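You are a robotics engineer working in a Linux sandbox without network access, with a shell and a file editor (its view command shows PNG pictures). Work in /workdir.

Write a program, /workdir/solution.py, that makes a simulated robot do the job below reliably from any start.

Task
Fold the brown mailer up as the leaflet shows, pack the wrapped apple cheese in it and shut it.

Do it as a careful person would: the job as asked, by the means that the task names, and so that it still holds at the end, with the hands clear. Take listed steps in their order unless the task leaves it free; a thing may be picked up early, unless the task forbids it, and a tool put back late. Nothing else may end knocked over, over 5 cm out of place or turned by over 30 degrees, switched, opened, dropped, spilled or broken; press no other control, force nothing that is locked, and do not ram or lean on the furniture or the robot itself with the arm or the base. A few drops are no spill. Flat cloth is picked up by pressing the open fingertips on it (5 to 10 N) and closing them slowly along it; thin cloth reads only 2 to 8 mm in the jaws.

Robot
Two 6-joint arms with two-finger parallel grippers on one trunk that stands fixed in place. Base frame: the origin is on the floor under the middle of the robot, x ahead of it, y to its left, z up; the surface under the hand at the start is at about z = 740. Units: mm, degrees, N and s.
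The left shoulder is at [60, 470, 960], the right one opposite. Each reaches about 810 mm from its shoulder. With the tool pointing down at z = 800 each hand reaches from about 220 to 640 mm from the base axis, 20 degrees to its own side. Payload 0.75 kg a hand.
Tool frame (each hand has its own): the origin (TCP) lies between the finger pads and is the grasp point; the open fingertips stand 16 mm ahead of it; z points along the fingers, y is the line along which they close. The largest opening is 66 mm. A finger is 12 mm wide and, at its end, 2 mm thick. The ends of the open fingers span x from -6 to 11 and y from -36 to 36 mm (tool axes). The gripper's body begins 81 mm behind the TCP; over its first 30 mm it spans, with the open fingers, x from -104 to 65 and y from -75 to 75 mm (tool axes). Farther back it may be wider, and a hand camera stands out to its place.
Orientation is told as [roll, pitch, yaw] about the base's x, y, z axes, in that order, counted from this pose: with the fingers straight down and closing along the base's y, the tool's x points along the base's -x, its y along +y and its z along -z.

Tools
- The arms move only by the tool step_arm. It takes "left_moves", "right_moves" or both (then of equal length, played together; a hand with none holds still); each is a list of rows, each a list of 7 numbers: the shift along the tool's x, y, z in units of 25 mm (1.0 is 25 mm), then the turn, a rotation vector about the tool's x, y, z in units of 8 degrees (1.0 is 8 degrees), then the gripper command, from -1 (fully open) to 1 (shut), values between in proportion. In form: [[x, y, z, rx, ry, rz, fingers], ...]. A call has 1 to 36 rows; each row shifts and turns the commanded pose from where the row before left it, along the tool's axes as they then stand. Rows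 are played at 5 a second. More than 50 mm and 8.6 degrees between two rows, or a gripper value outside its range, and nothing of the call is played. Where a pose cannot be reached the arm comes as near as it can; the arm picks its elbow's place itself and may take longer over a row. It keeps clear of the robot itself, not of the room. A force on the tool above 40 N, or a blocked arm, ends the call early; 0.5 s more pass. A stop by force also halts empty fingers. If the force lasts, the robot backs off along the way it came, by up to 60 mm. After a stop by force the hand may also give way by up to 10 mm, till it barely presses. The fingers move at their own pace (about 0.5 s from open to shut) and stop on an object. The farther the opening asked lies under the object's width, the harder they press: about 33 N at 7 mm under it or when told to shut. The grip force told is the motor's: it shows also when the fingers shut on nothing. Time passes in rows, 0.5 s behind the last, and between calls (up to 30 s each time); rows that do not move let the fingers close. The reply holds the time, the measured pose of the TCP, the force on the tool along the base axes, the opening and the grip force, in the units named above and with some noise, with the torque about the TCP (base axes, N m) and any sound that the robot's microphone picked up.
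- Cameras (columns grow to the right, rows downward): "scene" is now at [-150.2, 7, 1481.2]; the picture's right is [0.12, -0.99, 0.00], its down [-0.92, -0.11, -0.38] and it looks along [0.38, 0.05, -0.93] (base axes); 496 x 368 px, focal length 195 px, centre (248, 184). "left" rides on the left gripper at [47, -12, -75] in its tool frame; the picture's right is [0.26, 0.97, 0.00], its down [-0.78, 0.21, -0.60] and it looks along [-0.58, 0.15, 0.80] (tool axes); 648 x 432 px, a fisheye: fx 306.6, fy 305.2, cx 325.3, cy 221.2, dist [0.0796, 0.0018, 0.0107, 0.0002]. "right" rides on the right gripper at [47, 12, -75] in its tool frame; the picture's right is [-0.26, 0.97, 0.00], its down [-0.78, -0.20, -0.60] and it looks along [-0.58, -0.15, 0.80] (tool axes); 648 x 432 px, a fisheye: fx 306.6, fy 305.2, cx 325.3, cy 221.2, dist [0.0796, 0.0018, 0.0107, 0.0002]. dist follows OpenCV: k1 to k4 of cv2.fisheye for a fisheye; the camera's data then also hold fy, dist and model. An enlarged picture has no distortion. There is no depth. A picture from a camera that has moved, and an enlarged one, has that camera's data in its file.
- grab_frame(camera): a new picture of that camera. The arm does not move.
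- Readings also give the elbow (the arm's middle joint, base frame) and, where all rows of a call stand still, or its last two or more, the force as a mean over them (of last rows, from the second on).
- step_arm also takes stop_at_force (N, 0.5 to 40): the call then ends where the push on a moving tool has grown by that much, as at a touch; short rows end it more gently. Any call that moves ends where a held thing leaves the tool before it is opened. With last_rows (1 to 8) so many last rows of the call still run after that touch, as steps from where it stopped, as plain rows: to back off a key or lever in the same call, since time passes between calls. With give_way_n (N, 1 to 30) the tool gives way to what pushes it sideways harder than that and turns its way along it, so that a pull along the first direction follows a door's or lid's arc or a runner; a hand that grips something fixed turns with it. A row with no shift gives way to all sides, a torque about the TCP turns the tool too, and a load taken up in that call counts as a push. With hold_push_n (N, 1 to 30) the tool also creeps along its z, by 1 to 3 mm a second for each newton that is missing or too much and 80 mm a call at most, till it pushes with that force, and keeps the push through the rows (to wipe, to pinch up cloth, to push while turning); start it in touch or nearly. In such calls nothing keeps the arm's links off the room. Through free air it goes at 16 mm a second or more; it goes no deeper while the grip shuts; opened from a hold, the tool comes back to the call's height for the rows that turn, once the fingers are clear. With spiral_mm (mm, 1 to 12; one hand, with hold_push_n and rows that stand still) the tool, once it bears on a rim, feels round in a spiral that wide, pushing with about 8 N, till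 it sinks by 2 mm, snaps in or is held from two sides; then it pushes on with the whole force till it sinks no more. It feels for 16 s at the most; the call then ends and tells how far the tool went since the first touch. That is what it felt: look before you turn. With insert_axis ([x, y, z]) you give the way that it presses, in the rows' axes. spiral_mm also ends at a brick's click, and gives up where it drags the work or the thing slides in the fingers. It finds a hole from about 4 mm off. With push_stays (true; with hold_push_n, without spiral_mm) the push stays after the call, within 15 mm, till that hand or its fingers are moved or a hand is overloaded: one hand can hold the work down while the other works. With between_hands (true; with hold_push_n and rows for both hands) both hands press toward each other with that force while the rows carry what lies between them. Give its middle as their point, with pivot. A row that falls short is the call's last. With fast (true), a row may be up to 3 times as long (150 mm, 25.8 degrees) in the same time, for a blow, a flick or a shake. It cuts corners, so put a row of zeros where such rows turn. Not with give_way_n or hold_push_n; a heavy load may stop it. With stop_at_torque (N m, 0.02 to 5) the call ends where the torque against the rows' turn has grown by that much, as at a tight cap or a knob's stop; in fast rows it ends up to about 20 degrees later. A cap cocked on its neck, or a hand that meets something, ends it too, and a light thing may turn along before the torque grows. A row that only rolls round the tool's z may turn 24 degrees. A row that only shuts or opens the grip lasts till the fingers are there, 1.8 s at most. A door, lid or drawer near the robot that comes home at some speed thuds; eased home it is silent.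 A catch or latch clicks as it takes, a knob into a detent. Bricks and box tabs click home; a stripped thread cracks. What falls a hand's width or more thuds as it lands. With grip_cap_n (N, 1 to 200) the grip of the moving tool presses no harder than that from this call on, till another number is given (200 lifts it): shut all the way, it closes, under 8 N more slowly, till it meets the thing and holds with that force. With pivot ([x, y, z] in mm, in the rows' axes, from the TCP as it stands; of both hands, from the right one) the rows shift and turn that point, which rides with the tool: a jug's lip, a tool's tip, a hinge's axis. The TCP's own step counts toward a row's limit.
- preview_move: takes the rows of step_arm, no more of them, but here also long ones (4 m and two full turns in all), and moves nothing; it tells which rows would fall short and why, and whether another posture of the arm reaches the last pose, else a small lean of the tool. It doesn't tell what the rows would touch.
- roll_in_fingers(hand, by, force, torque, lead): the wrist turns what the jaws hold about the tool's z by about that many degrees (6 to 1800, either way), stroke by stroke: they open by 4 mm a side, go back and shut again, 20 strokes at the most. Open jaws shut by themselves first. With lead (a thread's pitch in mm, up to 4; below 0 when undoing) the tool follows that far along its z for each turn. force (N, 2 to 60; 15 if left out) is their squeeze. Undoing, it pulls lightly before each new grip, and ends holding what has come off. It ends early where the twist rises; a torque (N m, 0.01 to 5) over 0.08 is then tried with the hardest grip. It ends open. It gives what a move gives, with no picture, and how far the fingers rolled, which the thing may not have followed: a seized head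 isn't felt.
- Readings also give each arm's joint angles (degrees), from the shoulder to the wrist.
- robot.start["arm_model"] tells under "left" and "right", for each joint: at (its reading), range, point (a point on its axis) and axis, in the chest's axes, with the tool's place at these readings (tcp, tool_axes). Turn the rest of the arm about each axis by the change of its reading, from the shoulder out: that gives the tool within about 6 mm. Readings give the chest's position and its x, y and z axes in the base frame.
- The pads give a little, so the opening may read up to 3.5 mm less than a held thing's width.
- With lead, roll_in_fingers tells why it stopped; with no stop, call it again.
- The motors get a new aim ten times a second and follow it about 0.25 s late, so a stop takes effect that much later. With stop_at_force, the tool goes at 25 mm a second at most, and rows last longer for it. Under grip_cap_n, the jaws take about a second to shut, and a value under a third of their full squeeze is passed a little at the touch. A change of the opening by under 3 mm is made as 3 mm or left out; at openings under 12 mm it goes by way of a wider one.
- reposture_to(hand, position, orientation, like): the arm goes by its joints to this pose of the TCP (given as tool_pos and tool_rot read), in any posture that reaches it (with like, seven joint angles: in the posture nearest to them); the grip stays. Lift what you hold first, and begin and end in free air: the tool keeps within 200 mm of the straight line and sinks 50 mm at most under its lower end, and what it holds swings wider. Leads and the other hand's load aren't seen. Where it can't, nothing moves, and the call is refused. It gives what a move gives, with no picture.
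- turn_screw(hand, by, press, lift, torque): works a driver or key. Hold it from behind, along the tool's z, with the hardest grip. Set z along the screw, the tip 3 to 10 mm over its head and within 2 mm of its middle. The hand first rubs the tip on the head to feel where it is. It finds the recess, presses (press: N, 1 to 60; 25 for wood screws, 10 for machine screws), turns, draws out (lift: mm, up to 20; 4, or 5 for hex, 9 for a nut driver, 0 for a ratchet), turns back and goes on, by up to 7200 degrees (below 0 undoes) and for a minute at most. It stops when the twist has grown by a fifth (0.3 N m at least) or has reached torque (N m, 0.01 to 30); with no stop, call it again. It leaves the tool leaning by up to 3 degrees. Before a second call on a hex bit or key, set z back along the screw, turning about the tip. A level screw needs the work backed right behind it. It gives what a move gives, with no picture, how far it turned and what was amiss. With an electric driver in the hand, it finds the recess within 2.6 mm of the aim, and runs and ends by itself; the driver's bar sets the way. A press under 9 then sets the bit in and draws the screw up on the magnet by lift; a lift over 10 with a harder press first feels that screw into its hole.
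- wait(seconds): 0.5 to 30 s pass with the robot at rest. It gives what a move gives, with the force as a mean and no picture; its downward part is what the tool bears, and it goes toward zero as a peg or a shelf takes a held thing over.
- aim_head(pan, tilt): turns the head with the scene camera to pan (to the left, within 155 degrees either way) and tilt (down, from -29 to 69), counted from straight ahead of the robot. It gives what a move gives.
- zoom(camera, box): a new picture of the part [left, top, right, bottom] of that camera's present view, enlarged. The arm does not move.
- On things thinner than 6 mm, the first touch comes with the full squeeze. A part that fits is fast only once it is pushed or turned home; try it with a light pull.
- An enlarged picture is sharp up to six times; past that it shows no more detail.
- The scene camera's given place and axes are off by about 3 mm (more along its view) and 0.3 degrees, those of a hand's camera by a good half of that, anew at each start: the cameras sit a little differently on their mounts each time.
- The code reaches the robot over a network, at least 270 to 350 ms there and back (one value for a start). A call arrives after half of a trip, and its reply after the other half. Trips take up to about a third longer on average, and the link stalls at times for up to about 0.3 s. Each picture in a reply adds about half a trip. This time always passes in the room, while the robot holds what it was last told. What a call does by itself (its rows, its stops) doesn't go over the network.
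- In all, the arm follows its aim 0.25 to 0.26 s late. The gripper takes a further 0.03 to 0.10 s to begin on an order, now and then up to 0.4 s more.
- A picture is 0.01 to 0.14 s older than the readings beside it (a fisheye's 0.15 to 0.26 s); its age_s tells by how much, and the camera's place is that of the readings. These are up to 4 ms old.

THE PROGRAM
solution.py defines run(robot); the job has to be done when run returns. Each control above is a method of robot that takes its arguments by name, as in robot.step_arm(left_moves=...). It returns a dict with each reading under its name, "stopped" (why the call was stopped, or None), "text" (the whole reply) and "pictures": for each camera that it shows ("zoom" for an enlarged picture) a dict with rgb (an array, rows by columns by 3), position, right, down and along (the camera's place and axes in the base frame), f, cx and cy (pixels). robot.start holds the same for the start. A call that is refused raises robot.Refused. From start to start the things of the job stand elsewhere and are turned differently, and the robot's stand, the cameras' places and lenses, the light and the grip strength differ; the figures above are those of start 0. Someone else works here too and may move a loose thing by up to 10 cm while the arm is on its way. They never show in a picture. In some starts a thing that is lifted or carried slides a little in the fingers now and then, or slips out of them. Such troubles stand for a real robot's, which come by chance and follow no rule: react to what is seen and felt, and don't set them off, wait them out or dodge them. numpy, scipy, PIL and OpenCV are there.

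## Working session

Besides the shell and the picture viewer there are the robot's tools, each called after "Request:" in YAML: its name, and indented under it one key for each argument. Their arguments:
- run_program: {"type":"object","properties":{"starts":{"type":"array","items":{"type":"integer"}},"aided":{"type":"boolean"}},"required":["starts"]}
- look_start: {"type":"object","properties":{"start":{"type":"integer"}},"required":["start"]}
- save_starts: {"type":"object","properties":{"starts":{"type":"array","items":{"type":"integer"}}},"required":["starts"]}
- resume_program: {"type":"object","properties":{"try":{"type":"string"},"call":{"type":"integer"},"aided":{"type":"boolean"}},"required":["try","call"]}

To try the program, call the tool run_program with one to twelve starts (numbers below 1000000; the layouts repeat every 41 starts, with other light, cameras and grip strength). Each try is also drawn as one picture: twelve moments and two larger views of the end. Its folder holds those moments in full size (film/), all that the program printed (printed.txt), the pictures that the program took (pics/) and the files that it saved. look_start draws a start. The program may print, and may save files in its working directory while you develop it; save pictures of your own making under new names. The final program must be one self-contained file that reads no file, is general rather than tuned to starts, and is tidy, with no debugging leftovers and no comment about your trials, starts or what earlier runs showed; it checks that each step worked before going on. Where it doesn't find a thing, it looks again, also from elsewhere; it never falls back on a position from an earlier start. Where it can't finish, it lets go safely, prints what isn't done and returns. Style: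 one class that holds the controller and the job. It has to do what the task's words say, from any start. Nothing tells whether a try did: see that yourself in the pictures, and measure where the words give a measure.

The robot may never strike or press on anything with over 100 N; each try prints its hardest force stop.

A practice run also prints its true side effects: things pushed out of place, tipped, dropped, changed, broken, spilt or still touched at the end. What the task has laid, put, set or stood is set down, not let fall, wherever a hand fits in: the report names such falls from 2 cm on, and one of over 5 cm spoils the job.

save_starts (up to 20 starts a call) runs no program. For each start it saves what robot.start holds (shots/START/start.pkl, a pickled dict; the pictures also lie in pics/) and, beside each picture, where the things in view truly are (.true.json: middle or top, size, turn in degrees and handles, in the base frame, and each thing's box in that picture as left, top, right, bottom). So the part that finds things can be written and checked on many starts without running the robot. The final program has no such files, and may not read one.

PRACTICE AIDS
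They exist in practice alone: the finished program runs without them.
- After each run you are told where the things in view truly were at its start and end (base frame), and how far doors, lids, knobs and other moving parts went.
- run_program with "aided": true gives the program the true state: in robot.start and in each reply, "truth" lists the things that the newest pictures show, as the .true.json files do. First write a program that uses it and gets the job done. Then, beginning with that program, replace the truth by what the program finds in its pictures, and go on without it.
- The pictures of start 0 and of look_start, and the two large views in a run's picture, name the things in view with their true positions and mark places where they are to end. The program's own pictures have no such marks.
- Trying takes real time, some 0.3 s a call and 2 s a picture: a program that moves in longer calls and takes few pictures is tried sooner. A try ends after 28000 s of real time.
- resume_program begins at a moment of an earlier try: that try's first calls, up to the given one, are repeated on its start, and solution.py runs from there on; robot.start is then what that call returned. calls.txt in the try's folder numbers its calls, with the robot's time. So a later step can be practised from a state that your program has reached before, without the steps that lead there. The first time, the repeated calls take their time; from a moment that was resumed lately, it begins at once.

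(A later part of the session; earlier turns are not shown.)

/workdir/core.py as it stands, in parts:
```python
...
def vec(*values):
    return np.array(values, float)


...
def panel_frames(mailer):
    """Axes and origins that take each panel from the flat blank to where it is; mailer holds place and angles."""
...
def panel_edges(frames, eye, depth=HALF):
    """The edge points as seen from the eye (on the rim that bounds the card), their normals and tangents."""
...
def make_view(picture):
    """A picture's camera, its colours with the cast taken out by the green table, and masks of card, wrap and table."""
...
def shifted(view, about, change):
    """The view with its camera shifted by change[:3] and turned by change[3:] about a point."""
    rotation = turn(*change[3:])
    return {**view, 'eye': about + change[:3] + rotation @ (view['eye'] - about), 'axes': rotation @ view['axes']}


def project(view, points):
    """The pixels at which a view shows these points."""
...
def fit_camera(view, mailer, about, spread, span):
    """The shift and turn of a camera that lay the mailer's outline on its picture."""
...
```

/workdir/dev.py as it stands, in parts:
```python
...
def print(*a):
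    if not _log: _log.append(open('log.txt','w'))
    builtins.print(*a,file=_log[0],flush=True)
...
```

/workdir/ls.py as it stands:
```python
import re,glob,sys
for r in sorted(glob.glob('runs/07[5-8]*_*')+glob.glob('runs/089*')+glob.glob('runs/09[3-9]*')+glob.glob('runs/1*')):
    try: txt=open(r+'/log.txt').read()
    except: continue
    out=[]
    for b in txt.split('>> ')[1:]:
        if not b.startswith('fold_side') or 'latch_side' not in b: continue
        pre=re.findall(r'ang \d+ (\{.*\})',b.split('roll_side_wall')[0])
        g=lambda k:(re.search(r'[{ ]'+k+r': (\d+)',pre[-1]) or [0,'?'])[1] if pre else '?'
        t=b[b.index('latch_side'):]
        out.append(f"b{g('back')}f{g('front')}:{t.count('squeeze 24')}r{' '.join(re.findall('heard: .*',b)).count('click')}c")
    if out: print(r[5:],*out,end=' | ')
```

Request:
run_program:
  starts: [53,55,65,70,78,81]
  aided: true

```text
start 53: the program ran to its end; ended at 1173 s after 550 calls; force stops 0; side effects: none; picture: runs/094_start53/film.png
truly, at the start (base frame, mm): brown mailer middle [252.0, 242.0, 741.0], turned -106.0 degrees; wrapped apple cheese middle [256.0, -131.0, 756.0], turned -86.0 degrees; brown mailer inside top [256.0, 241.0, 743.0], turned -106.0 degrees; brown mailer right back ear middle [306.0, 98.0, 741.0], turned to 0.0 degrees (shut 90.0, open 0.0); brown mailer right inner wall middle [196.0, 51.0, 741.0], turned to 0.0 degrees (shut 90.0, open 0.0); brown mailer right wall top middle [206.0, 84.0, 741.0], turned to 0.0 degrees (shut 90.0, open 0.0); brown mailer right outer wall middle [215.0, 117.0, 741.0], turned to 0.0 degrees (shut 90.0, open 0.0); brown mailer right lid wing middle [399.0, 84.0, 741.0], turned to 0.0 degrees (shut 90.0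, open 0.0); brown mailer left wall top middle [298.0, 400.0, 741.0], turned to 0.0 degrees (shut 90.0, open 0.0); brown mailer left inner wall middle [308.0, 433.0, 741.0], turned to 0.0 degrees (shut 90.0, open 0.0); brown mailer left outer wall middle [288.0, 366.0, 741.0], turned to 0.0 degrees (shut 90.0, open 0.0); brown mailer back wall middle [341.0, 216.0, 741.0], turned to -0.0 degrees (shut 90.0, open 0.0); brown mailer left back ear middle [374.0, 333.0, 741.0], turned to 0.0 degrees (shut 90.0, open 0.0); brown mailer left front ear middle [198.0, 385.0, 741.0], turned to -0.0 degrees (shut 90.0, open 0.0); brown mailer lid middle [429.0, 190.0, 741.0], turned to 0.0 degrees (shut 90.0, open 0.0); brown mailer left lid wing middle [461.0, 296.0, 741.0], turned to 0.0 degrees (shut 90.0, open 0.0)
truly, at the end (base frame, mm): brown mailer middle [395.0, 1.0, 741.0], turned -91.0 degrees; wrapped apple cheese middle [396.0, 5.0, 759.0], turned -1.0 degrees; brown mailer left wall top middle [397.0, 96.0, 805.0], turned to 80.4 degrees (shut 90.0, open 0.0); brown mailer right wall top middle [393.0, -94.0, 805.0], turned to 87.0 degrees (shut 90.0, open 0.0); brown mailer left outer wall middle [397.0, 99.0, 773.0], turned to 89.6 degrees (shut 90.0, open 0.0); brown mailer right outer wall middle [393.0, -98.0, 773.0], turned to 89.6 degrees (shut 90.0, open 0.0); brown mailer left inner wall middle [397.0, 92.0, 775.0], turned to 98.9 degrees (shut 90.0, open 0.0); brown mailer left front ear middle [362.0, 97.0, 772.0], turned to 89.5 degrees (shut 90.0, open 0.0); brown mailer right inner wall middle [393.0, -91.0, 774.0], turned to 93.4 degrees (shut 90.0, open 0.0); brown mailer right front ear middle [359.0, -93.0, 772.0], turned to 89.5 degrees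 (shut 90.0, open 0.0); brown mailer left back ear middle [430.0, 95.0, 771.0], turned to 89.6 degrees (shut 90.0, open 0.0); brown mailer left lid wing middle [397.0, 88.0, 779.0], turned to 89.0 degrees (shut 90.0, open 0.0); brown mailer right lid wing middle [394.0, -87.0, 779.0], turned to 87.9 degrees (shut 90.0, open 0.0); brown mailer lid middle [395.0, 1.0, 802.0], turned to 91.0 degrees (shut 90.0, open 0.0); brown mailer tuck flap middle [336.0, 2.0, 772.0], turned to 88.6 degrees (shut 90.0, open 0.0); brown mailer front wall middle [333.0, 2.0, 773.0], turned to 89.2 degrees (shut 90.0, open 0.0)
truly, parts that move: brown mailer right back ear turns from 90 (shut) to 0 (open) degrees: 0 at the start, -46.1 to 152.5 on the way, 89.5 at the end; brown mailer right inner wall turns from 90 (shut) to 0 (open) degrees: 0 at the start, 0 to 109 on the way, 93.4 at the end; brown mailer right wall top turns from 90 (shut) to 0 (open) degrees: 0 at the start, -0.7 to 99.3 on the way, 87 at the end; brown mailer right outer wall turns from 90 (shut) to 0 (open) degrees: 0 at the start, -0.1 to 90.4 on the way, 89.6 at the end; brown mailer right lid wing turns from 90 (shut) to 0 (open) degrees: 0 at the start, -0.1 to 89.9 on the way, 87.9 at the end; brown mailer left wall top turns from 90 (shut) to 0 (open) degrees: 0 at the start, -0.5 to 106.7 on the way, 80.4 at the end; brown mailer left inner wall turns from 90 (shut) to 0 (open) degrees: 0 at the start, 0 to 106 on the way, 98.9 at the end; brown mailer left outer wall turns from 90 (shut) to 0 (open) degrees: 0 at the start, -0.5 to 90 on the way, 89.6 at the end

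start 55: the program ran to its end; ended at 1176 s after 549 calls; force stops 0; side effects: none; picture: runs/094_start55/film.png
truly, at the start (base frame, mm): brown mailer middle [361.0, 85.0, 741.0], turned -64.0 degrees; wrapped apple cheese middle [418.0, -274.0, 756.0], turned -87.0 degrees; brown mailer inside top [364.0, 87.0, 743.0], turned -64.0 degrees; brown mailer front wall middle [277.0, 44.0, 741.0], turned to 0.0 degrees (shut 90.0, open 0.0); brown mailer left outer wall middle [304.0, 202.0, 741.0], turned to 0.0 degrees (shut 90.0, open 0.0); brown mailer back wall middle [445.0, 126.0, 741.0], turned to -0.0 degrees (shut 90.0, open 0.0); brown mailer left front ear middle [225.0, 155.0, 741.0], turned to -0.0 degrees (shut 90.0, open 0.0); brown mailer left wall top middle [289.0, 233.0, 741.0], turned to 0.0 degrees (shut 90.0, open 0.0); brown mailer left back ear middle [390.0, 235.0, 741.0], turned to 0.0 degrees (shut 90.0, open 0.0); brown mailer right outer wall middle [417.0, -32.0, 741.0], turned to 0.0 degrees (shut 90.0, open 0.0); brown mailer right front ear middle [332.0, -65.0, 741.0], turned to -0.0 degrees (shut 90.0, open 0.0); brown mailer left inner wall middle [274.0, 264.0, 741.0], turned to 0.0 degrees (shut 90.0, open 0.0); brown mailer right back ear middle [497.0, 15.0, 741.0], turned to 0.0 degrees (shut 90.0, open 0.0); brown mailer right wall top middle [433.0, -63.0, 741.0], turned to 0.0 degrees (shut 90.0, open 0.0); brown mailer lid middle [527.0, 165.0, 741.0], turned to 0.0 degrees (shut 90.0, open 0.0); brown mailer right inner wall middle [448.0, -94.0, 741.0], turned to 0.0 degrees (shut 90.0, open 0.0)
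truly, at the end (base frame, mm): brown mailer middle [398.0, -4.0, 741.0], turned -87.0 degrees; wrapped apple cheese middle [399.0, -4.0, 759.0], turned 4.0 degrees; brown mailer left wall top middle [393.0, 91.0, 804.0], turned to 90.5 degrees (shut 90.0, open 0.0); brown mailer right wall top middle [403.0, -99.0, 805.0], turned to 84.8 degrees (shut 90.0, open 0.0); brown mailer left outer wall middle [393.0, 94.0, 773.0], turned to 89.6 degrees (shut 90.0, open 0.0); brown mailer right outer wall middle [403.0, -102.0, 773.0], turned to 89.6 degrees (shut 90.0, open 0.0); brown mailer left front ear middle [359.0, 89.0, 772.0], turned to 89.5 degrees (shut 90.0, open 0.0); brown mailer left inner wall middle [393.0, 87.0, 773.0], turned to 88.9 degrees (shut 90.0, open 0.0); brown mailer right inner wall middle [403.0, -96.0, 774.0], turned to 95.6 degrees (shut 90.0, open 0.0); brown mailer left back ear middle [426.0, 93.0, 771.0], turned to 89.6 degrees (shut 90.0, open 0.0); brown mailer left lid wing middle [394.0, 83.0, 779.0], turned to 89.0 degrees (shut 90.0, open 0.0); brown mailer right front ear middle [369.0, -101.0, 772.0], turned to 89.5 degrees (shut 90.0, open 0.0); brown mailer right lid wing middle [403.0, -92.0, 779.0], turned to 87.9 degrees (shut 90.0, open 0.0); brown mailer lid middle [398.0, -4.0, 802.0], turned to 91.0 degrees (shut 90.0, open 0.0); brown mailer tuck flap middle [339.0, -7.0, 772.0], turned to 88.6 degrees (shut 90.0, open 0.0); brown mailer front wall middle [336.0, -7.0, 773.0], turned to 89.2 degrees (shut 90.0, open 0.0)
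truly, parts that move: brown mailer front wall turns from 90 (shut) to 0 (open) degrees: 0 at the start, 0 to 154.1 on the way, 89.2 at the end; brown mailer left outer wall turns from 90 (shut) to 0 (open) degrees: 0 at the start, -0.5 to 90.4 on the way, 89.6 at the end; brown mailer back wall turns from 90 (shut) to 0 (open) degrees: -0 at the start, -0 to 152.8 on the way, 91.1 at the end; brown mailer left front ear turns from 90 (shut) to 0 (open) degrees: -0 at the start, -56.2 to 149 on the way, 89.5 at the end; brown mailer left wall top turns from 90 (shut) to 0 (open) degrees: 0 at the start, -0.6 to 99 on the way, 90.5 at the end; brown mailer left back ear turns from 90 (shut) to 0 (open) degrees: 0 at the start, -47.2 to 153.4 on the way, 89.6 at the end; brown mailer right outer wall turns from 90 (shut) to 0 (open) degrees: 0 at the start, -0.1 to 90.4 on the way, 89.6 at the end; brown mailer right front ear turns from 90 (shut) to 0 (open) degrees: -0 at the start, -56.2 to 145.6 on the way, 89.5 at the end

start 65: the program ran to its end; ended at 390 s after 349 calls; force stops 0; side effects: none; picture: runs/094_start65/film.png
truly, at the start (base frame, mm): brown mailer middle [398.0, 213.0, 741.0], turned -80.0 degrees; wrapped apple cheese middle [420.0, -170.0, 756.0], turned -90.0 degrees; brown mailer inside top [402.0, 214.0, 743.0], turned -80.0 degrees; brown mailer right inner wall middle [433.0, 17.0, 741.0], turned to 0.0 degrees (shut 90.0, open 0.0); brown mailer right front ear middle [329.0, 77.0, 741.0], turned to -0.0 degrees (shut 90.0, open 0.0); brown mailer right wall top middle [427.0, 51.0, 741.0], turned to 0.0 degrees (shut 90.0, open 0.0); brown mailer right outer wall middle [421.0, 85.0, 741.0], turned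 to 0.0 degrees (shut 90.0, open 0.0); brown mailer front wall middle [307.0, 197.0, 741.0], turned to 0.0 degrees (shut 90.0, open 0.0); brown mailer left front ear middle [287.0, 318.0, 741.0], turned to -0.0 degrees (shut 90.0, open 0.0); brown mailer left outer wall middle [376.0, 341.0, 741.0], turned to 0.0 degrees (shut 90.0, open 0.0); brown mailer left wall top middle [370.0, 376.0, 741.0], turned to 0.0 degrees (shut 90.0, open 0.0); brown mailer right back ear middle [510.0, 109.0, 741.0], turned to 0.0 degrees (shut 90.0, open 0.0); brown mailer back wall middle [490.0, 230.0, 741.0], turned to -0.0 degrees (shut 90.0, open 0.0); brown mailer left back ear middle [467.0, 350.0, 741.0], turned to 0.0 degrees (shut 90.0, open 0.0); brown mailer left inner wall middle [364.0, 409.0, 741.0], turned to 0.0 degrees (shut 90.0, open 0.0); brown mailer lid middle [580.0, 245.0, 741.0], turned to 0.0 degrees (shut 90.0, open 0.0)
truly, at the end (base frame, mm): brown mailer middle [398.0, 213.0, 741.0], turned -80.0 degrees; wrapped apple cheese middle [592.0, -317.0, 756.0], turned -91.0 degrees; brown mailer inside top [402.0, 214.0, 743.0], turned -80.0 degrees; brown mailer left inner wall middle [364.0, 409.0, 741.0], turned to 0.0 degrees (shut 90.0, open 0.0); brown mailer left wall top middle [370.0, 376.0, 741.0], turned to 0.0 degrees (shut 90.0, open 0.0); brown mailer left front ear middle [287.0, 318.0, 741.0], turned to -0.0 degrees (shut 90.0, open 0.0); brown mailer left outer wall middle [376.0, 341.0, 741.0], turned to 0.0 degrees (shut 90.0, open 0.0); brown mailer left back ear middle [467.0, 350.0, 741.0], turned to 0.0 degrees (shut 90.0, open 0.0); brown mailer front wall middle [307.0, 197.0, 741.0], turned to 0.0 degrees (shut 90.0, open 0.0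); brown mailer left lid wing middle [562.0, 354.0, 741.0], turned to 0.0 degrees (shut 90.0, open 0.0); brown mailer back wall middle [490.0, 230.0, 741.0], turned to -0.0 degrees (shut 90.0, open 0.0); brown mailer lid middle [580.0, 245.0, 741.0], turned to 0.0 degrees (shut 90.0, open 0.0); brown mailer right front ear middle [329.0, 77.0, 741.0], turned to -0.0 degrees (shut 90.0, open 0.0)
truly, parts that move: brown mailer right inner wall turns from 90 (shut) to 0 (open) degrees: 0 at the start, 0 to 0 on the way, 0 at the end; brown mailer right front ear turns from 90 (shut) to 0 (open) degrees: -0 at the start, -0 to -0 on the way, -0 at the end; brown mailer right wall top turns from 90 (shut) to 0 (open) degrees: 0 at the start, 0 to 0 on the way, 0 at the end; brown mailer right outer wall turns from 90 (shut) to 0 (open) degrees: 0 at the start, 0 to 0 on the way, 0 at the end; brown mailer front wall turns from 90 (shut) to 0 (open) degrees: 0 at the start, 0 to 0 on the way, 0 at the end; brown mailer left front ear turns from 90 (shut) to 0 (open) degrees: -0 at the start, -0 to -0 on the way, -0 at the end; brown mailer left outer wall turns from 90 (shut) to 0 (open) degrees: 0 at the start, 0 to 0 on the way, 0 at the end; brown mailer left wall top turns from 90 (shut) to 0 (open) degrees: 0 at the start, 0 to 0 on the way, 0 at the end

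start 70: the program ran to its end; ended at 1260 s after 595 calls; force stops 0; side effects: none; picture: runs/094_start70/film.png
truly, at the start (base frame, mm): brown mailer middle [410.0, 317.0, 741.0], turned -55.0 degrees; wrapped apple cheese middle [360.0, -72.0, 756.0], turned -91.0 degrees; brown mailer inside top [413.0, 319.0, 743.0], turned -55.0 degrees; brown mailer left wall top middle [316.0, 453.0, 741.0], turned to 0.0 degrees (shut 90.0, open 0.0); brown mailer left inner wall middle [297.0, 481.0, 741.0], turned to 0.0 degrees (shut 90.0, open 0.0); brown mailer left outer wall middle [336.0, 424.0, 741.0], turned to 0.0 degrees (shut 90.0, open 0.0); brown mailer right front ear middle [404.0, 164.0, 741.0], turned to -0.0 degrees (shut 90.0, open 0.0); brown mailer left back ear middle [416.0, 470.0, 741.0], turned to 0.0 degrees (shut 90.0, open 0.0); brown mailer left front ear middle [265.0, 366.0, 741.0], turned to -0.0 degrees (shut 90.0, open 0.0); brown mailer front wall middle [333.0, 265.0, 741.0], turned to 0.0 degrees (shut 90.0, open 0.0); brown mailer left lid wing middle [500.0, 513.0, 741.0], turned to 0.0 degrees (shut 90.0, open 0.0); brown mailer back wall middle [486.0, 370.0, 741.0], turned to -0.0 degrees (shut 90.0, open 0.0); brown mailer right outer wall middle [483.0, 210.0, 741.0], turned to 0.0 degrees (shut 90.0, open 0.0); brown mailer right wall top middle [503.0, 181.0, 741.0], turned to 0.0 degrees (shut 90.0, open 0.0); brown mailer right inner wall middle [523.0, 153.0, 741.0], turned to 0.0 degrees (shut 90.0, open 0.0); brown mailer lid middle [562.0, 422.0, 741.0], turned to 0.0 degrees (shut 90.0, open 0.0)
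truly, at the end (base frame, mm): brown mailer middle [390.0, 14.0, 741.0], turned -92.0 degrees; brown mailer right wall top middle [387.0, -82.0, 804.0], turned to 91.4 degrees (shut 90.0, open 0.0); brown mailer left wall top middle [392.0, 109.0, 805.0], turned to 80.2 degrees (shut 90.0, open 0.0); brown mailer right outer wall middle [387.0, -85.0, 773.0], turned to 89.6 degrees (shut 90.0, open 0.0); brown mailer left outer wall middle [392.0, 112.0, 773.0], turned to 89.6 degrees (shut 90.0, open 0.0); brown mailer right inner wall middle [387.0, -78.0, 773.0], turned to 89.0 degrees (shut 90.0, open 0.0); brown mailer right front ear middle [352.0, -81.0, 772.0], turned to 89.5 degrees (shut 90.0, open 0.0); brown mailer right lid wing middle [387.0, -74.0, 779.0], turned to 87.9 degrees (shut 90.0, open 0.0); brown mailer left inner wall middle [392.0, 105.0, 775.0], turned to 99.0 degrees (shut 90.0, open 0.0); brown mailer left front ear middle [358.0, 110.0, 772.0], turned to 89.5 degrees (shut 90.0, open 0.0); brown mailer left back ear middle [426.0, 108.0, 771.0], turned to 89.6 degrees (shut 90.0, open 0.0); brown mailer left lid wing middle [392.0, 101.0, 779.0], turned to 89.0 degrees (shut 90.0, open 0.0); brown mailer lid middle [390.0, 14.0, 802.0], turned to 91.0 degrees (shut 90.0, open 0.0); brown mailer tuck flap middle [331.0, 15.0, 772.0], turned to 88.6 degrees (shut 90.0, open 0.0); brown mailer front wall middle [328.0, 15.0, 773.0], turned to 89.2 degrees (shut 90.0, open 0.0); brown mailer back wall middle [450.0, 12.0, 773.0], turned to 91.2 degrees (shut 90.0, open 0.0)
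truly, parts that move: brown mailer left wall top turns from 90 (shut) to 0 (open) degrees: 0 at the start, -0.3 to 97 on the way, 80.2 at the end; brown mailer left inner wall turns from 90 (shut) to 0 (open) degrees: 0 at the start, 0 to 108 on the way, 99 at the end; brown mailer left outer wall turns from 90 (shut) to 0 (open) degrees: 0 at the start, -0.2 to 90.3 on the way, 89.6 at the end; brown mailer right front ear turns from 90 (shut) to 0 (open) degrees: -0 at the start, -69.9 to 147.6 on the way, 89.5 at the end; brown mailer left back ear turns from 90 (shut) to 0 (open) degrees: 0 at the start, -49.6 to 154.1 on the way, 89.6 at the end; brown mailer left front ear turns from 90 (shut) to 0 (open) degrees: -0 at the start, -66 to 142.1 on the way, 89.5 at the end; brown mailer front wall turns from 90 (shut) to 0 (open) degrees: 0 at the start, 0 to 158.4 on the way, 89.2 at the end; brown mailer left lid wing turns from 90 (shut) to 0 (open) degrees: 0 at the start, 0 to 89.7 on the way, 89 at the end

start 78: the program ran to its end; ended at 1179 s after 537 calls; force stops 0; side effects: none; picture: runs/094_start78/film.png
truly, at the start (base frame, mm): brown mailer middle [330.0, 196.0, 741.0], turned -109.0 degrees; wrapped apple cheese middle [334.0, -184.0, 756.0], turned -89.0 degrees; brown mailer inside top [334.0, 195.0, 743.0], turned -109.0 degrees; brown mailer right inner wall middle [264.0, 8.0, 741.0], turned to 0.0 degrees (shut 90.0, open 0.0); brown mailer right wall top middle [276.0, 41.0, 741.0], turned to 0.0 degrees (shut 90.0, open 0.0); brown mailer left outer wall middle [374.0, 319.0, 741.0], turned to 0.0 degrees (shut 90.0, open 0.0); brown mailer left wall top middle [385.0, 352.0, 741.0], turned to 0.0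 degrees (shut 90.0, open 0.0); brown mailer right outer wall middle [287.0, 74.0, 741.0], turned to 0.0 degrees (shut 90.0, open 0.0); brown mailer left inner wall middle [397.0, 384.0, 741.0], turned to 0.0 degrees (shut 90.0, open 0.0); brown mailer left front ear middle [285.0, 342.0, 741.0], turned to -0.0 degrees (shut 90.0, open 0.0); brown mailer right back ear middle [376.0, 50.0, 741.0], turned to 0.0 degrees (shut 90.0, open 0.0); brown mailer left back ear middle [458.0, 281.0, 741.0], turned to 0.0 degrees (shut 90.0, open 0.0); brown mailer right front ear middle [203.0, 111.0, 741.0], turned to -0.0 degrees (shut 90.0, open 0.0); brown mailer front wall middle [243.0, 227.0, 741.0], turned to 0.0 degrees (shut 90.0, open 0.0); brown mailer back wall middle [418.0, 165.0, 741.0], turned to -0.0 degrees (shut 90.0, open 0.0); brown mailer right lid wing middle [469.0, 31.0, 741.0], turned to 0.0 degrees (shut 90.0, open 0.0)
truly, at the end (base frame, mm): brown mailer middle [401.0, 25.0, 741.0], turned -91.0 degrees; brown mailer right wall top middle [398.0, -71.0, 804.0], turned to 94.2 degrees (shut 90.0, open 0.0); brown mailer left wall top middle [403.0, 120.0, 805.0], turned to 80.6 degrees (shut 90.0, open 0.0); brown mailer right outer wall middle [398.0, -74.0, 773.0], turned to 89.6 degrees (shut 90.0, open 0.0); brown mailer left outer wall middle [403.0, 123.0, 773.0], turned to 89.6 degrees (shut 90.0, open 0.0); brown mailer right inner wall middle [399.0, -67.0, 773.0], turned to 86.2 degrees (shut 90.0, open 0.0); brown mailer right front ear middle [364.0, -70.0, 772.0], turned to 89.5 degrees (shut 90.0, open 0.0); brown mailer right lid wing middle [399.0, -63.0, 779.0], turned to 87.9 degrees (shut 90.0, open 0.0); brown mailer left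 front ear middle [368.0, 121.0, 772.0], turned to 89.5 degrees (shut 90.0, open 0.0); brown mailer left inner wall middle [403.0, 116.0, 775.0], turned to 98.6 degrees (shut 90.0, open 0.0); brown mailer left lid wing middle [403.0, 112.0, 779.0], turned to 89.0 degrees (shut 90.0, open 0.0); brown mailer left back ear middle [436.0, 119.0, 771.0], turned to 89.6 degrees (shut 90.0, open 0.0); brown mailer lid middle [401.0, 25.0, 802.0], turned to 91.0 degrees (shut 90.0, open 0.0); brown mailer back wall middle [461.0, 23.0, 773.0], turned to 91.2 degrees (shut 90.0, open 0.0); brown mailer tuck flap middle [342.0, 26.0, 772.0], turned to 88.6 degrees (shut 90.0, open 0.0); brown mailer front wall middle [339.0, 26.0, 773.0], turned to 89.2 degrees (shut 90.0, open 0.0)
truly, parts that move: brown mailer right inner wall turns from 90 (shut) to 0 (open) degrees: 0 at the start, 0 to 109.9 on the way, 86.2 at the end; brown mailer right wall top turns from 90 (shut) to 0 (open) degrees: 0 at the start, -0.4 to 102.9 on the way, 94.2 at the end; brown mailer left outer wall turns from 90 (shut) to 0 (open) degrees: 0 at the start, -1.2 to 90 on the way, 89.6 at the end; brown mailer left wall top turns from 90 (shut) to 0 (open) degrees: 0 at the start, -0.4 to 98.4 on the way, 80.6 at the end; brown mailer right outer wall turns from 90 (shut) to 0 (open) degrees: 0 at the start, -0.1 to 90.4 on the way, 89.6 at the end; brown mailer left inner wall turns from 90 (shut) to 0 (open) degrees: 0 at the start, 0 to 106.6 on the way, 98.6 at the end; brown mailer left front ear turns from 90 (shut) to 0 (open) degrees: -0 at the start, -61.4 to 148.4 on the way, 89.5 at the end; brown mailer right back ear turns from 90 (shut) to 0 (open) degrees: 0 at the start, -56.4 to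 155.3 on the way, 89.5 at the end

start 81: the program ran to its end; ended at 1154 s after 565 calls; force stops 0; side effects: none; picture: runs/094_start81/film.png
truly, at the start (base frame, mm): brown mailer middle [382.0, 159.0, 741.0], turned -86.0 degrees; wrapped apple cheese middle [418.0, -226.0, 756.0], turned -94.0 degrees; brown mailer inside top [386.0, 160.0, 743.0], turned -86.0 degrees; brown mailer right inner wall middle [394.0, -39.0, 741.0], turned to 0.0 degrees (shut 90.0, open 0.0); brown mailer right wall top middle [392.0, -5.0, 741.0], turned to 0.0 degrees (shut 90.0, open 0.0); brown mailer right outer wall middle [390.0, 30.0, 741.0], turned to 0.0 degrees (shut 90.0, open 0.0); brown mailer right front ear middle [298.0, 31.0, 741.0], turned to -0.0 degrees (shut 90.0, open 0.0); brown mailer left wall top middle [372.0, 324.0, 741.0], turned to 0.0 degrees (shut 90.0, open 0.0); brown mailer left back ear middle [466.0, 287.0, 741.0], turned to 0.0 degrees (shut 90.0, open 0.0); brown mailer left inner wall middle [369.0, 358.0, 741.0], turned to 0.0 degrees (shut 90.0, open 0.0); brown mailer left outer wall middle [374.0, 289.0, 741.0], turned to 0.0 degrees (shut 90.0, open 0.0); brown mailer right back ear middle [481.0, 43.0, 741.0], turned to 0.0 degrees (shut 90.0, open 0.0); brown mailer left lid wing middle [560.0, 281.0, 741.0], turned to 0.0 degrees (shut 90.0, open 0.0); brown mailer left front ear middle [283.0, 276.0, 741.0], turned to -0.0 degrees (shut 90.0, open 0.0); brown mailer front wall middle [289.0, 154.0, 741.0], turned to 0.0 degrees (shut 90.0, open 0.0); brown mailer back wall middle [475.0, 165.0, 741.0], turned to -0.0 degrees (shut 90.0, open 0.0)
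truly, at the end (base frame, mm): brown mailer middle [399.0, 24.0, 741.0], turned -88.0 degrees; brown mailer inside top [403.0, 24.0, 743.0], turned -88.0 degrees; brown mailer right wall top middle [403.0, -71.0, 805.0], turned to 86.8 degrees (shut 90.0, open 0.0); brown mailer left wall top middle [395.0, 119.0, 805.0], turned to 81.2 degrees (shut 90.0, open 0.0); brown mailer right outer wall middle [403.0, -74.0, 773.0], turned to 89.6 degrees (shut 90.0, open 0.0); brown mailer left outer wall middle [395.0, 123.0, 773.0], turned to 89.6 degrees (shut 90.0, open 0.0); brown mailer right inner wall middle [403.0, -68.0, 774.0], turned to 93.6 degrees (shut 90.0, open 0.0); brown mailer left inner wall middle [395.0, 115.0, 775.0], turned to 98.0 degrees (shut 90.0, open 0.0); brown mailer left front ear middle [361.0, 118.0, 772.0], turned to 89.5 degrees (shut 90.0, open 0.0); brown mailer right front ear middle [369.0, -72.0, 772.0], turned to 89.5 degrees (shut 90.0, open 0.0); brown mailer right lid wing middle [403.0, -64.0, 779.0], turned to 87.9 degrees (shut 90.0, open 0.0); brown mailer left back ear middle [429.0, 120.0, 771.0], turned to 89.6 degrees (shut 90.0, open 0.0); brown mailer left lid wing middle [396.0, 111.0, 779.0], turned to 89.0 degrees (shut 90.0, open 0.0); brown mailer lid middle [399.0, 24.0, 802.0], turned to 91.0 degrees (shut 90.0, open 0.0); brown mailer tuck flap middle [340.0, 22.0, 772.0], turned to 88.6 degrees (shut 90.0, open 0.0); brown mailer front wall middle [337.0, 22.0, 773.0], turned to 89.2 degrees (shut 90.0, open 0.0)
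truly, parts that move: brown mailer right inner wall turns from 90 (shut) to 0 (open) degrees: 0 at the start, 0 to 109.8 on the way, 93.6 at the end; brown mailer right wall top turns from 90 (shut) to 0 (open) degrees: 0 at the start, -0.3 to 105.1 on the way, 86.8 at the end; brown mailer right outer wall turns from 90 (shut) to 0 (open) degrees: 0 at the start, -0.1 to 91.3 on the way, 89.6 at the end; brown mailer right front ear turns from 90 (shut) to 0 (open) degrees: -0 at the start, -70.4 to 152.2 on the way, 89.5 at the end; brown mailer left wall top turns from 90 (shut) to 0 (open) degrees: 0 at the start, -0.4 to 105.1 on the way, 81.2 at the end; brown mailer left back ear turns from 90 (shut) to 0 (open) degrees: 0 at the start, -47 to 153 on the way, 89.6 at the end; brown mailer left inner wall turns from 90 (shut) to 0 (open) degrees: 0 at the start, 0 to 106.3 on the way, 98 at the end; brown mailer left outer wall turns from 90 (shut) to 0 (open) degrees: 0 at the start, -0.6 to 90.1 on the way, 89.6 at the end
```

```bash
cd /workdir && python3 an.py 094; python3 ls.py | tr '|' '\n' | grep 094; echo; cut -c1-180 runs/094_start65/log.txt | head -50
```

```text
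094_start53 oback#268 [-12,7,4]; shift_mailer#289 again | The mailer is folded and shut, with the cheese in it.
094_start55 side 1#457 nocheese; shift_mailer#494 again | The mailer is folded and shut, with the cheese in it.
094_start65 place_blank#82 the blank could not be laid in the middle; place_blank#134 again the blank could not be laid in the middle; place_blank#186 again the blank could not be laid in the middle; place_blank#238 again the blank could not be laid in the middle; place_blank#290 again the blank could not be laid in the middle; place_blank#342 again the blank could not be laid in the middle | Not done: place blank and all that follows it (it failed aga
094_start70  | The mailer is folded and shut, with the cheese in it.
094_start78 oback#268 {tuck: -0>8}; wings#502 {right wing: 88>100}; crease_tuck#516 {left wing: 87>100, right wing: 87>100} | The mailer is folded and shut, with the cheese in it.
094_start81 ears -1#359 nocheese; side -1#422 nocheese; side 1#491 nocheese | The mailer is folded and shut, with the cheese in it.
 094_start53 b80f85:1r2c b88f88:1r2c 
 094_start55 b80f86:2r2c b88f88:2r2c 
 094_start70 b79f87:2r2c b88f88:2r2c 
 094_start78 b81f86:1r2c b88f88:2r2c 
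 094_start81 b80f82:1r2c b88f88:2r2c 

>> get_ready
  seen cheese True {'x': 423.6, 'y': -165.1, 'heading': 0.4}
== get_ready: call 9 t 12.8 399.5 215.9 10.5
>> clear_cheese
sight right True [-1.8 11.9 -4.9] [ 1.2  0.5  0.1 -3.  -2.8  4.  -2.7  2.3 -1.7 -0.   0.6  0.3]
21 r tip [-55.8 409.5   8.9] err [-1.4  0.8 -1.1] F [1.1 0.3 2.9] w 66.0 [-44.5 344.5   8.8] grasp_cheese
22 r tip [-55.5 404.4   7.7] err [-2.   0.4 -2.4] F [-0.4 -0.6  4.7] w 54.9 [-46.1 350.3   7.6] squeeze 0 5.9
23 r tip [ 84.2 582.3  20.7] err [ 0.  -1.7  0.8] F [-11.2  -2.4  -0.5] w 54.9 [ 94.2 528.3  20.9] clear_cheese
24 r tip [ 87.  582.9   8. ] err [ 2.6 -1.7 -1. ] F [-1.1  0.1  0.6] w 54.9 [ 96.7 528.9   8.1] clear_cheese
25 r tip [ 85.6 587.9   7.3] err [ 2.3 -1.4 -1.7] F [-5.8 -2.1  2.2] w 66.0 [ 97.4 522.9   7.4] squeeze 66.0 0.0
  seen cheese True {'x': 596.8, 'y': -311.2, 'heading': -0.4}
== clear_cheese: call 30 t 50.5 399.3 216.2 10.5
>> place_blank
sight left False [0. 0. 0.] [0. 0. 0. 0. 0. 0. 0. 0. 0. 0. 0. 0.]
sight left False [0. 0. 0.] [0. 0. 0. 0. 0. 0. 0. 0. 0. 0. 0. 0.]
sight left False [0. 0. 0.] [0. 0. 0. 0. 0. 0. 0. 0. 0. 0. 0. 0.]
sight left False [0. 0. 0.] [0. 0. 0. 0. 0. 0. 0. 0. 0. 0. 0. 0.]
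sight left False [0. 0. 0.] [0. 0. 0. 0. 0. 0. 0. 0. 0. 0. 0. 0.]
sight left False [0. 0. 0.] [0. 0. 0. 0. 0. 0. 0. 0. 0. 0. 0. 0.]
sight left False [0. 0. 0.] [0. 0. 0. 0. 0. 0. 0. 0. 0. 0. 0. 0.]
place blank was cut short: the blank could not be laid in the middle
== place_blank: call 82 t 105.1 399.3 216.0 10.4
>> place_blank
sight left False [0. 0. 0.] [0. 0. 0. 0. 0. 0. 0. 0. 0. 0. 0. 0.]
sight left False [0. 0. 0.] [0. 0. 0. 0. 0. 0. 0. 0. 0. 0. 0. 0.]
sight left False [0. 0. 0.] [0. 0. 0. 0. 0. 0. 0. 0. 0. 0. 0. 0.]
sight left False [0. 0. 0.] [0. 0. 0. 0. 0. 0. 0. 0. 0. 0. 0. 0.]
sight left False [0. 0. 0.] [0. 0. 0. 0. 0. 0. 0. 0. 0. 0. 0. 0.]
sight left False [0. 0. 0.] [0. 0. 0. 0. 0. 0. 0. 0. 0. 0. 0. 0.]
sight left False [0. 0. 0.] [0. 0. 0. 0. 0. 0. 0. 0. 0. 0. 0. 0.]
place blank was cut short: the blank could not be laid in the middle
== place_blank: call 134 t 160.6 399.3 216.0 10.4
>> place_blank
sight left False [0. 0. 0.] [0. 0. 0. 0. 0. 0. 0. 0. 0. 0. 0. 0.]
sight left False [0. 0. 0.] [0. 0. 0. 0. 0. 0. 0. 0. 0. 0. 0. 0.]
sight left False [0. 0. 0.] [0. 0. 0. 0. 0. 0. 0. 0. 0. 0. 0. 0.]
sight left False [0. 0. 0.] [0. 0. 0. 0. 0. 0. 0. 0. 0. 0. 0. 0.]
sight left False [0. 0. 0.] [0. 0. 0. 0. 0. 0. 0. 0. 0. 0. 0. 0.]
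sight left False [0. 0. 0.] [0. 0. 0. 0. 0. 0. 0. 0. 0. 0. 0. 0.]
sight left False [0. 0. 0.] [0. 0. 0. 0. 0. 0. 0. 0. 0. 0. 0. 0.]
place blank was cut short: the blank could not be laid in the middle
== place_blank: call 186 t 215.8 399.3 216.0 10.4
>> place_blank
sight left False [0. 0. 0.] [0. 0. 0. 0. 0. 0. 0. 0. 0. 0. 0. 0.]
sight left False [0. 0. 0.] [0. 0. 0. 0. 0. 0. 0. 0. 0. 0. 0. 0.]
sight left False [0. 0. 0.] [0. 0. 0. 0. 0. 0. 0. 0. 0. 0. 0. 0.]
sight left False [0. 0. 0.] [0. 0. 0. 0. 0. 0. 0. 0. 0. 0. 0. 0.]
sight left False [0. 0. 0.] [0. 0. 0. 0. 0. 0. 0. 0. 0. 0. 0. 0.]
sight left False [0. 0. 0.] [0. 0. 0. 0. 0. 0. 0. 0. 0. 0. 0. 0.]
sight left False [0. 0. 0.] [0. 0. 0. 0. 0. 0. 0. 0. 0. 0. 0. 0.]
```

```bash
cd /workdir && sed -n 252,375p core.py; sed -n 484,516p core.py; ls runs/094_start65/pics | head -40 | tr '\n' ' '
```

```text
# ---------------------------------------------------------------- pictures

def make_view(picture):
    """A picture's camera, its colours with the cast taken out by the green table, and masks of card, wrap and table."""
    rgb = cv2.GaussianBlur(np.asarray(picture['rgb'], 'f4'), (0, 0), 0.8) + 4
    red, green, blue = rgb.transpose(2, 0, 1)
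    light, redness, yellowness = rgb.mean(2), (red - green) / (red + green), (green - blue) / (green + blue)
    greenish = (redness < -0.02) & (yellowness > 0) & (light > 60)
    if greenish.mean() > 0.02:
        redness -= np.clip(np.median(redness[greenish]) + 0.07, -0.03, 0.03)
    table = (redness < -0.033) & (yellowness > -0.02)
    bright = np.median(light[table]) if table.any() else 128
    return {'eye': vec(*picture['position']), 'axes': vec(picture['right'], picture['down'], picture['along']).T,
            'focus': vec(picture['f'], picture.get('fy') or picture['f']), 'centre': vec(picture['cx'], picture['cy']),
            'fisheye': picture.get('dist'), 'light': light, 'lit': light > 0.6 * bright, 'brown': redness + yellowness,
            'table': (table & (light > 0.3 * bright)).astype('f4'),
            'card': ((redness > 0.03) & (yellowness > 0.05)).astype('f4'), 'card cue': redness,
            'wrap': ((redness > -0.033) & (rgb.max(2) > 0.7 * bright)).astype('f4'),
            'wrap cue': redness + 0.08 * np.log(light)}


def shifted(view, about, change):
    """The view with its camera shifted by change[:3] and turned by change[3:] about a point."""
    rotation = turn(*change[3:])
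    return {**view, 'eye': about + change[:3] + rotation @ (view['eye'] - about), 'axes': rotation @ view['axes']}


def project(view, points):
    """The pixels at which a view shows these points."""
    local = (points - view['eye']) @ view['axes']
    if view['fisheye'] is None:
        scale = 1 / np.maximum(local[..., 2], 1e-3)
    else:
        radius = np.maximum(np.hypot(local[..., 0], local[..., 1]), 1e-9)
        angle = np.arctan2(radius, local[..., 2])
        scale = angle * np.polyval([*view['fisheye'][::-1], 1], angle ** 2) / radius
    return local[..., :2] * scale[..., None] * view['focus'] + view['centre']


def sample(image, pixels):
    """The image's values at these pixels, zero outside it."""
    if not pixels.size:
        return np.zeros(pixels.shape[:-1] + image.shape[2:])
    grid = np.clip(pixels.reshape(-1, pixels.shape[-2], 2), -9, 9999).astype('f4')
    values = cv2.remap(image, grid, None, cv2.INTER_LINEAR, borderMode=cv2.BORDER_CONSTANT, borderValue=0)
    return values.reshape(pixels.shape[:-1] + image.shape[2:])


def across(view, points, normals, tangents):
    """Pixels of edge points and the picture's unit directions that lead outward across the edge."""
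    pixels = project(view, points)
    outward = (project(view, points + tangents * 0.2) - pixels)[:, ::-1] * (1, -1)
    outward *= np.sign(((project(view, points + normals * 0.2) - pixels) * outward).sum(1))[:, None]
    return pixels, outward / (np.linalg.norm(outward, axis=1)[:, None] + 1e-9)


def find_rims(view, inside, pixels, outward, span):
    """Across each edge point: how far off the thing ends and the table begins, and whether it was found."""
    steps = np.arange(-span - 4, span + 4.1, 0.5)
    lines = pixels[:, None] + steps[None, :, None] * outward[:, None]
    thing, table, cue = (sample(view[name], lines) for name in (inside, 'table', inside + ' cue'))
    strength = np.minimum(thing[:, :-16], table[:, 16:]) * (cue[:, 6:-10] - cue[:, 10:-6])
    best = (strength * np.exp(-0.5 * (steps[8:-8] / span) ** 2)).argmax(1)
    return steps[8:-8][best], strength[np.arange(len(best)), best] > 0.025


def fit_edges(pixels_of, measure, spread, spans, start=None):
    """Fits parameters, held near zero by their spread, so that modelled edges fall on the picture's edges.

    Returns them, their information matrix, and how many edge points agree and were found.
    """
    values = np.zeros(len(spread)) if start is None else vec(*start)
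    prior = np.diag(1 / np.square(spread))
    for span in spans:
        chosen, outward, offsets = measure(values, span)
        pixels = pixels_of(values)[chosen]
        slopes = np.stack([((pixels_of(values + 0.01 * unit)[chosen] - pixels) * outward).sum(1) / 0.01
                           for unit in np.eye(len(values))], 1)
        step, noise = np.zeros(len(values)), max(span / 5, 0.8)
        for _ in range(6):
            weights = 0.25 / (noise ** 2 + (offsets - slopes @ step) ** 2)
            information = slopes.T @ (slopes * weights[:, None]) + prior
            step = np.linalg.solve(information, slopes.T @ (weights * offsets) - prior @ values)
        values = values + step
    return values, information, int((abs(offsets - slopes @ step) < 1.5).sum()), len(offsets)


def fit_camera(view, mailer, about, spread, span):
    """The shift and turn of a camera that lay the mailer's outline on its picture."""
    frames = panel_frames(mailer)
    points, normals, tangents = panel_edges(frames, view['eye'])
    free = first_hits(frames, view['eye'], points + 3 * normals)[0] < 0
    points, normals, tangents = points[free], normals[free], tangents[free]

    def pixels_of(change):
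        return project(shifted(view, about, change), points)

    def measure(change, reach):
        pixels, outward = across(shifted(view, about, change), points, normals, tangents)
        offsets, found = find_rims(view, 'card', pixels, outward, reach)
        return found, outward[found], offsets[found]

    spans = [max(round(span * share), 4) for share in (1, 1, 0.8, 0.6, 0.4, 0.25, 0.15, 0.1, 0, 0)]
    return fit_edges(pixels_of, measure, spread, spans)


FOLD_RANGES = {'front': (0, 130), 'back': (0, 130), 'lid': (-4, 96), 'tuck': (-4, 100), 'front ear': (-60, 110),
               'back ear': (-60, 110), 'outer': (0, 96), 'top': (0, 96), 'inner': (0, 104), 'wing': (-10, 100)}
FOLDS = {name: FOLD_RANGES[name.removeprefix('left ').removeprefix('right ')] for name in PANELS[1:]}
USUAL_FOLDS = [dict(zip(names, angles)) for names, stages in (
    (('back', 'lid', 'tuck', 'left wing', 'right wing'),
     ((0, 0, 0, 0, 0), (41, 0, 0, 0, 0), (85, 0, 0, 0, 0), (88, 12, 0, 45, 45), (89, 32, 0, 86, 86),
      (90, 37, 48, 87, 87), (90, 55, 60, 87, 87), (91, 78, 43, 88, 88), (91, 91, 89, 89, 89))),
    (('front', 'left front ear', 'right front ear'), ((0, 0, 0), (20, 0, 0), (75, -10, -10), (90, -25, -30))),
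    *((('front', f'{hand} front ear', f'{hand} back ear'), ((85, 86, 90),)) for hand in HAND.values()),
    *(((f'{hand} outer', f'{hand} top', f'{hand} inner'),
       ((0, 0, 0), (0, 0, 19), (44, 0, 20), (32, 55, 18), (51, 53, 62), (90, 81, 99))) for hand in HAND.values()))
    for angles in stages]
AREA_WEIGHT, PRIOR_WEIGHT = 0.08, 7


def make_judge(view):
def table_map(view, mask, height=0):
    """One of the view's masks as seen from straight above."""
    return sample(view[mask], project(view, np.stack([MAP_X, MAP_Y, np.full_like(MAP_X, TABLE + height)], -1)))


def match_shape(evidence, outlines, headings, allowed):
    """Where in the allowed cells a flat shape with table all round it matches a map best, and how well (1 at best)."""
    reach, best = int((max(np.linalg.norm(outline, axis=1).max() for outline in outlines) + 25) / MAP_CELL), (None, -1)
    for heading in headings:
        shape = np.zeros((2 * reach + 1,) * 2, np.uint8)
        for outline in outlines:
            corners = outline @ turn(0, 0, heading)[:2, :2].T / MAP_CELL + reach
            cv2.fillPoly(shape, [np.round(corners[:, ::-1]).astype('i4')], 1)
        border = cv2.dilate(shape, np.ones((11, 11), np.uint8)) - shape
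        pattern = (shape / shape.sum() - border / border.sum()).astype('f4') / 2
        score = cv2.filter2D(evidence, -1, pattern, borderType=cv2.BORDER_CONSTANT) * allowed
        cell = np.unravel_index(score.argmax(), score.shape)
        if score[cell] > best[1]:
            best = {'x': MAP_X[cell], 'y': MAP_Y[cell], 'heading': float(heading)}, score[cell]
    return best


def match_blank(view):
    """The rough place of the flat blank, and how well it matches there."""
    outlines = [vec(*panel[3]) for panel in BLANK.values()]
    return match_shape(table_map(view, 'card') - table_map(view, 'table'), outlines, range(-180, 180, 4),
                       (MAP_X > 120) & (MAP_X < 650))


CHEESE = vec(120, 55, 32)
CHEESE_ROUNDING = 0.6         # how far its rounded edges lie inside a sharp block's


000_left.json 000_left.png 000_right.json 000_right.png 000_scene.json 000_scene.png 005_scene.json 005_scene.png 006_zoom.json 006_zoom.png 007_scene.json 007_scene.png 008_zoom.json 008_zoom.png 013_scene.json 013_scene.png 014_zoom.json 014_zoom.png 015_right.json 015_right.png 020_right.json 020_right.png 035_scene.json 035_scene.png 036_zoom.json 036_zoom.png 038_scene.json 038_scene.png 039_zoom.json 039_zoom.png 041_scene.json 041_scene.png 042_zoom.json 042_zoom.png 043_left.json 043_left.png 044_scene.json 044_scene.png 045_zoom.json 045_zoom.png 
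```

View /workdir/runs/094_start65/pics/043_left.png

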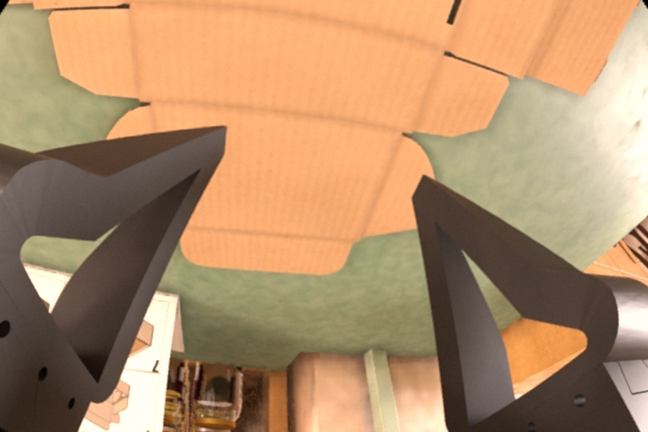

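```bash
cd /workdir && cat runs/094_start65/pics/043_left.json | tr -d ' \n'; echo; grep -n "sight" runs/0[78]*_start24/log.txt | head; ls *.py | tr '\n' ' '; sed -n 38,46p runs/094_start65/calls.txt | cut -c1-250
```

```text
{"position":[431.0,219.0,932.5],"right":[-0.3126,0.9478,0.062],"down":[0.6871,0.1806,0.7037],"along":[0.6559,0.2627,-0.7077],"f":306.6,"cx":325.3,"cy":221.2,"fy":305.2,"dist":[0.0796,0.0018,0.0107,0.0002],"model":"fisheye","age_s":0.171}
ag.py ag2.py ag3.py an.py chk.py col.py core.py core_before_look.py core_v1.py core_v2.py core_v3.py core_v4.py core_v5.py core_v6.py core_v7.py cs.py dev.py dev_solution.py dr.py dry.py final_v1.py fitk.py fr.py geo.py geo2.py harness.py he.py he2.py he3.py lk.py ls.py reach.py rk.py s1.py s2.py s3.py sd.py sheet.py solution.py survey.py t.py t1.py t2.py t3.py t4.py t5.py t6.py t7.py t8.py top.py vis.py 38 59.4 s zoom
39 60.6 s step_arm
40 61.1 s grab_frame
41 62.4 s zoom
42 63.0 s grab_frame
43 63.5 s grab_frame
44 64.9 s zoom
45 66.1 s step_arm
46 66.5 s grab_framegrep: runs/0[78]*_start24/log.txt: No such file or directory
```

```bash
cd /workdir && export OMP_NUM_THREADS=1 && cat > s65.py <<'E'
import json,sys,numpy as np,cv2,core
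from core import *
from PIL import Image
np.set_printoptions(precision=2,suppress=True,linewidth=200)
def load(p):
    d=json.load(open(p+'.json')); d['rgb']=np.array(Image.open(p+'.png').convert('RGB')); return d
if __name__=='__main__':
    pic=load('runs/094_start65/pics/043_left'); v=make_view(pic)
    m={'x':399.3,'y':216.2,'heading':10.5}
    about=v['eye']+v['axes'][:,2]*88
    ch,info,agree,found=fit_camera(v,m,about,vec(10,10,10,4,4,4),57)
    print(ch,agree,found)
    im=pic['rgb'].copy()
    fr=panel_frames(m); pts,_,_=panel_edges(fr,v['eye'])
    for vv,c in((v,(0,0,255)),(shifted(v,about,ch),(255,0,0))):
        for p in project(vv,pts): cv2.circle(im,tuple(int(x) for x in p),1,c,-1)
    mask=np.dstack([v['card'],v['table'],v['card']*0])*255
    Image.fromarray(np.hstack([im,mask.astype('u1')])).save('dbg.png')
    rgb=pic['rgb'].astype(float)+4
    for y,x in((320,330),(200,480),(100,30),(150,560),(100,300)): r,g,b=rgb[y-3:y+3,x-3:x+3].mean((0,1)); print(y,x,r,g,b,(r-g)/(r+g),(g-b)/(g+b))
E
python3 s65.py
```

```text
[0. 0. 0. 0. 0. 0.] 0 0
320 330 156.80555555555554 149.44444444444446 106.66666666666667 0.02403628117913824 0.16702819956616052
200 480 183.63888888888889 176.83333333333334 137.36111111111111 0.018879556137782194 0.12562991777915306
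100 30 192.11111111111111 183.5 137.61111111111111 0.022925602721490912 0.14290657439446366
150 560 203.97222222222223 195.22222222222223 165.61111111111111 0.021919142717973697 0.08206312548113934
100 300 256.4166666666667 178.88888888888889 119.88888888888889 0.178099674558101 0.1974711788769059
```

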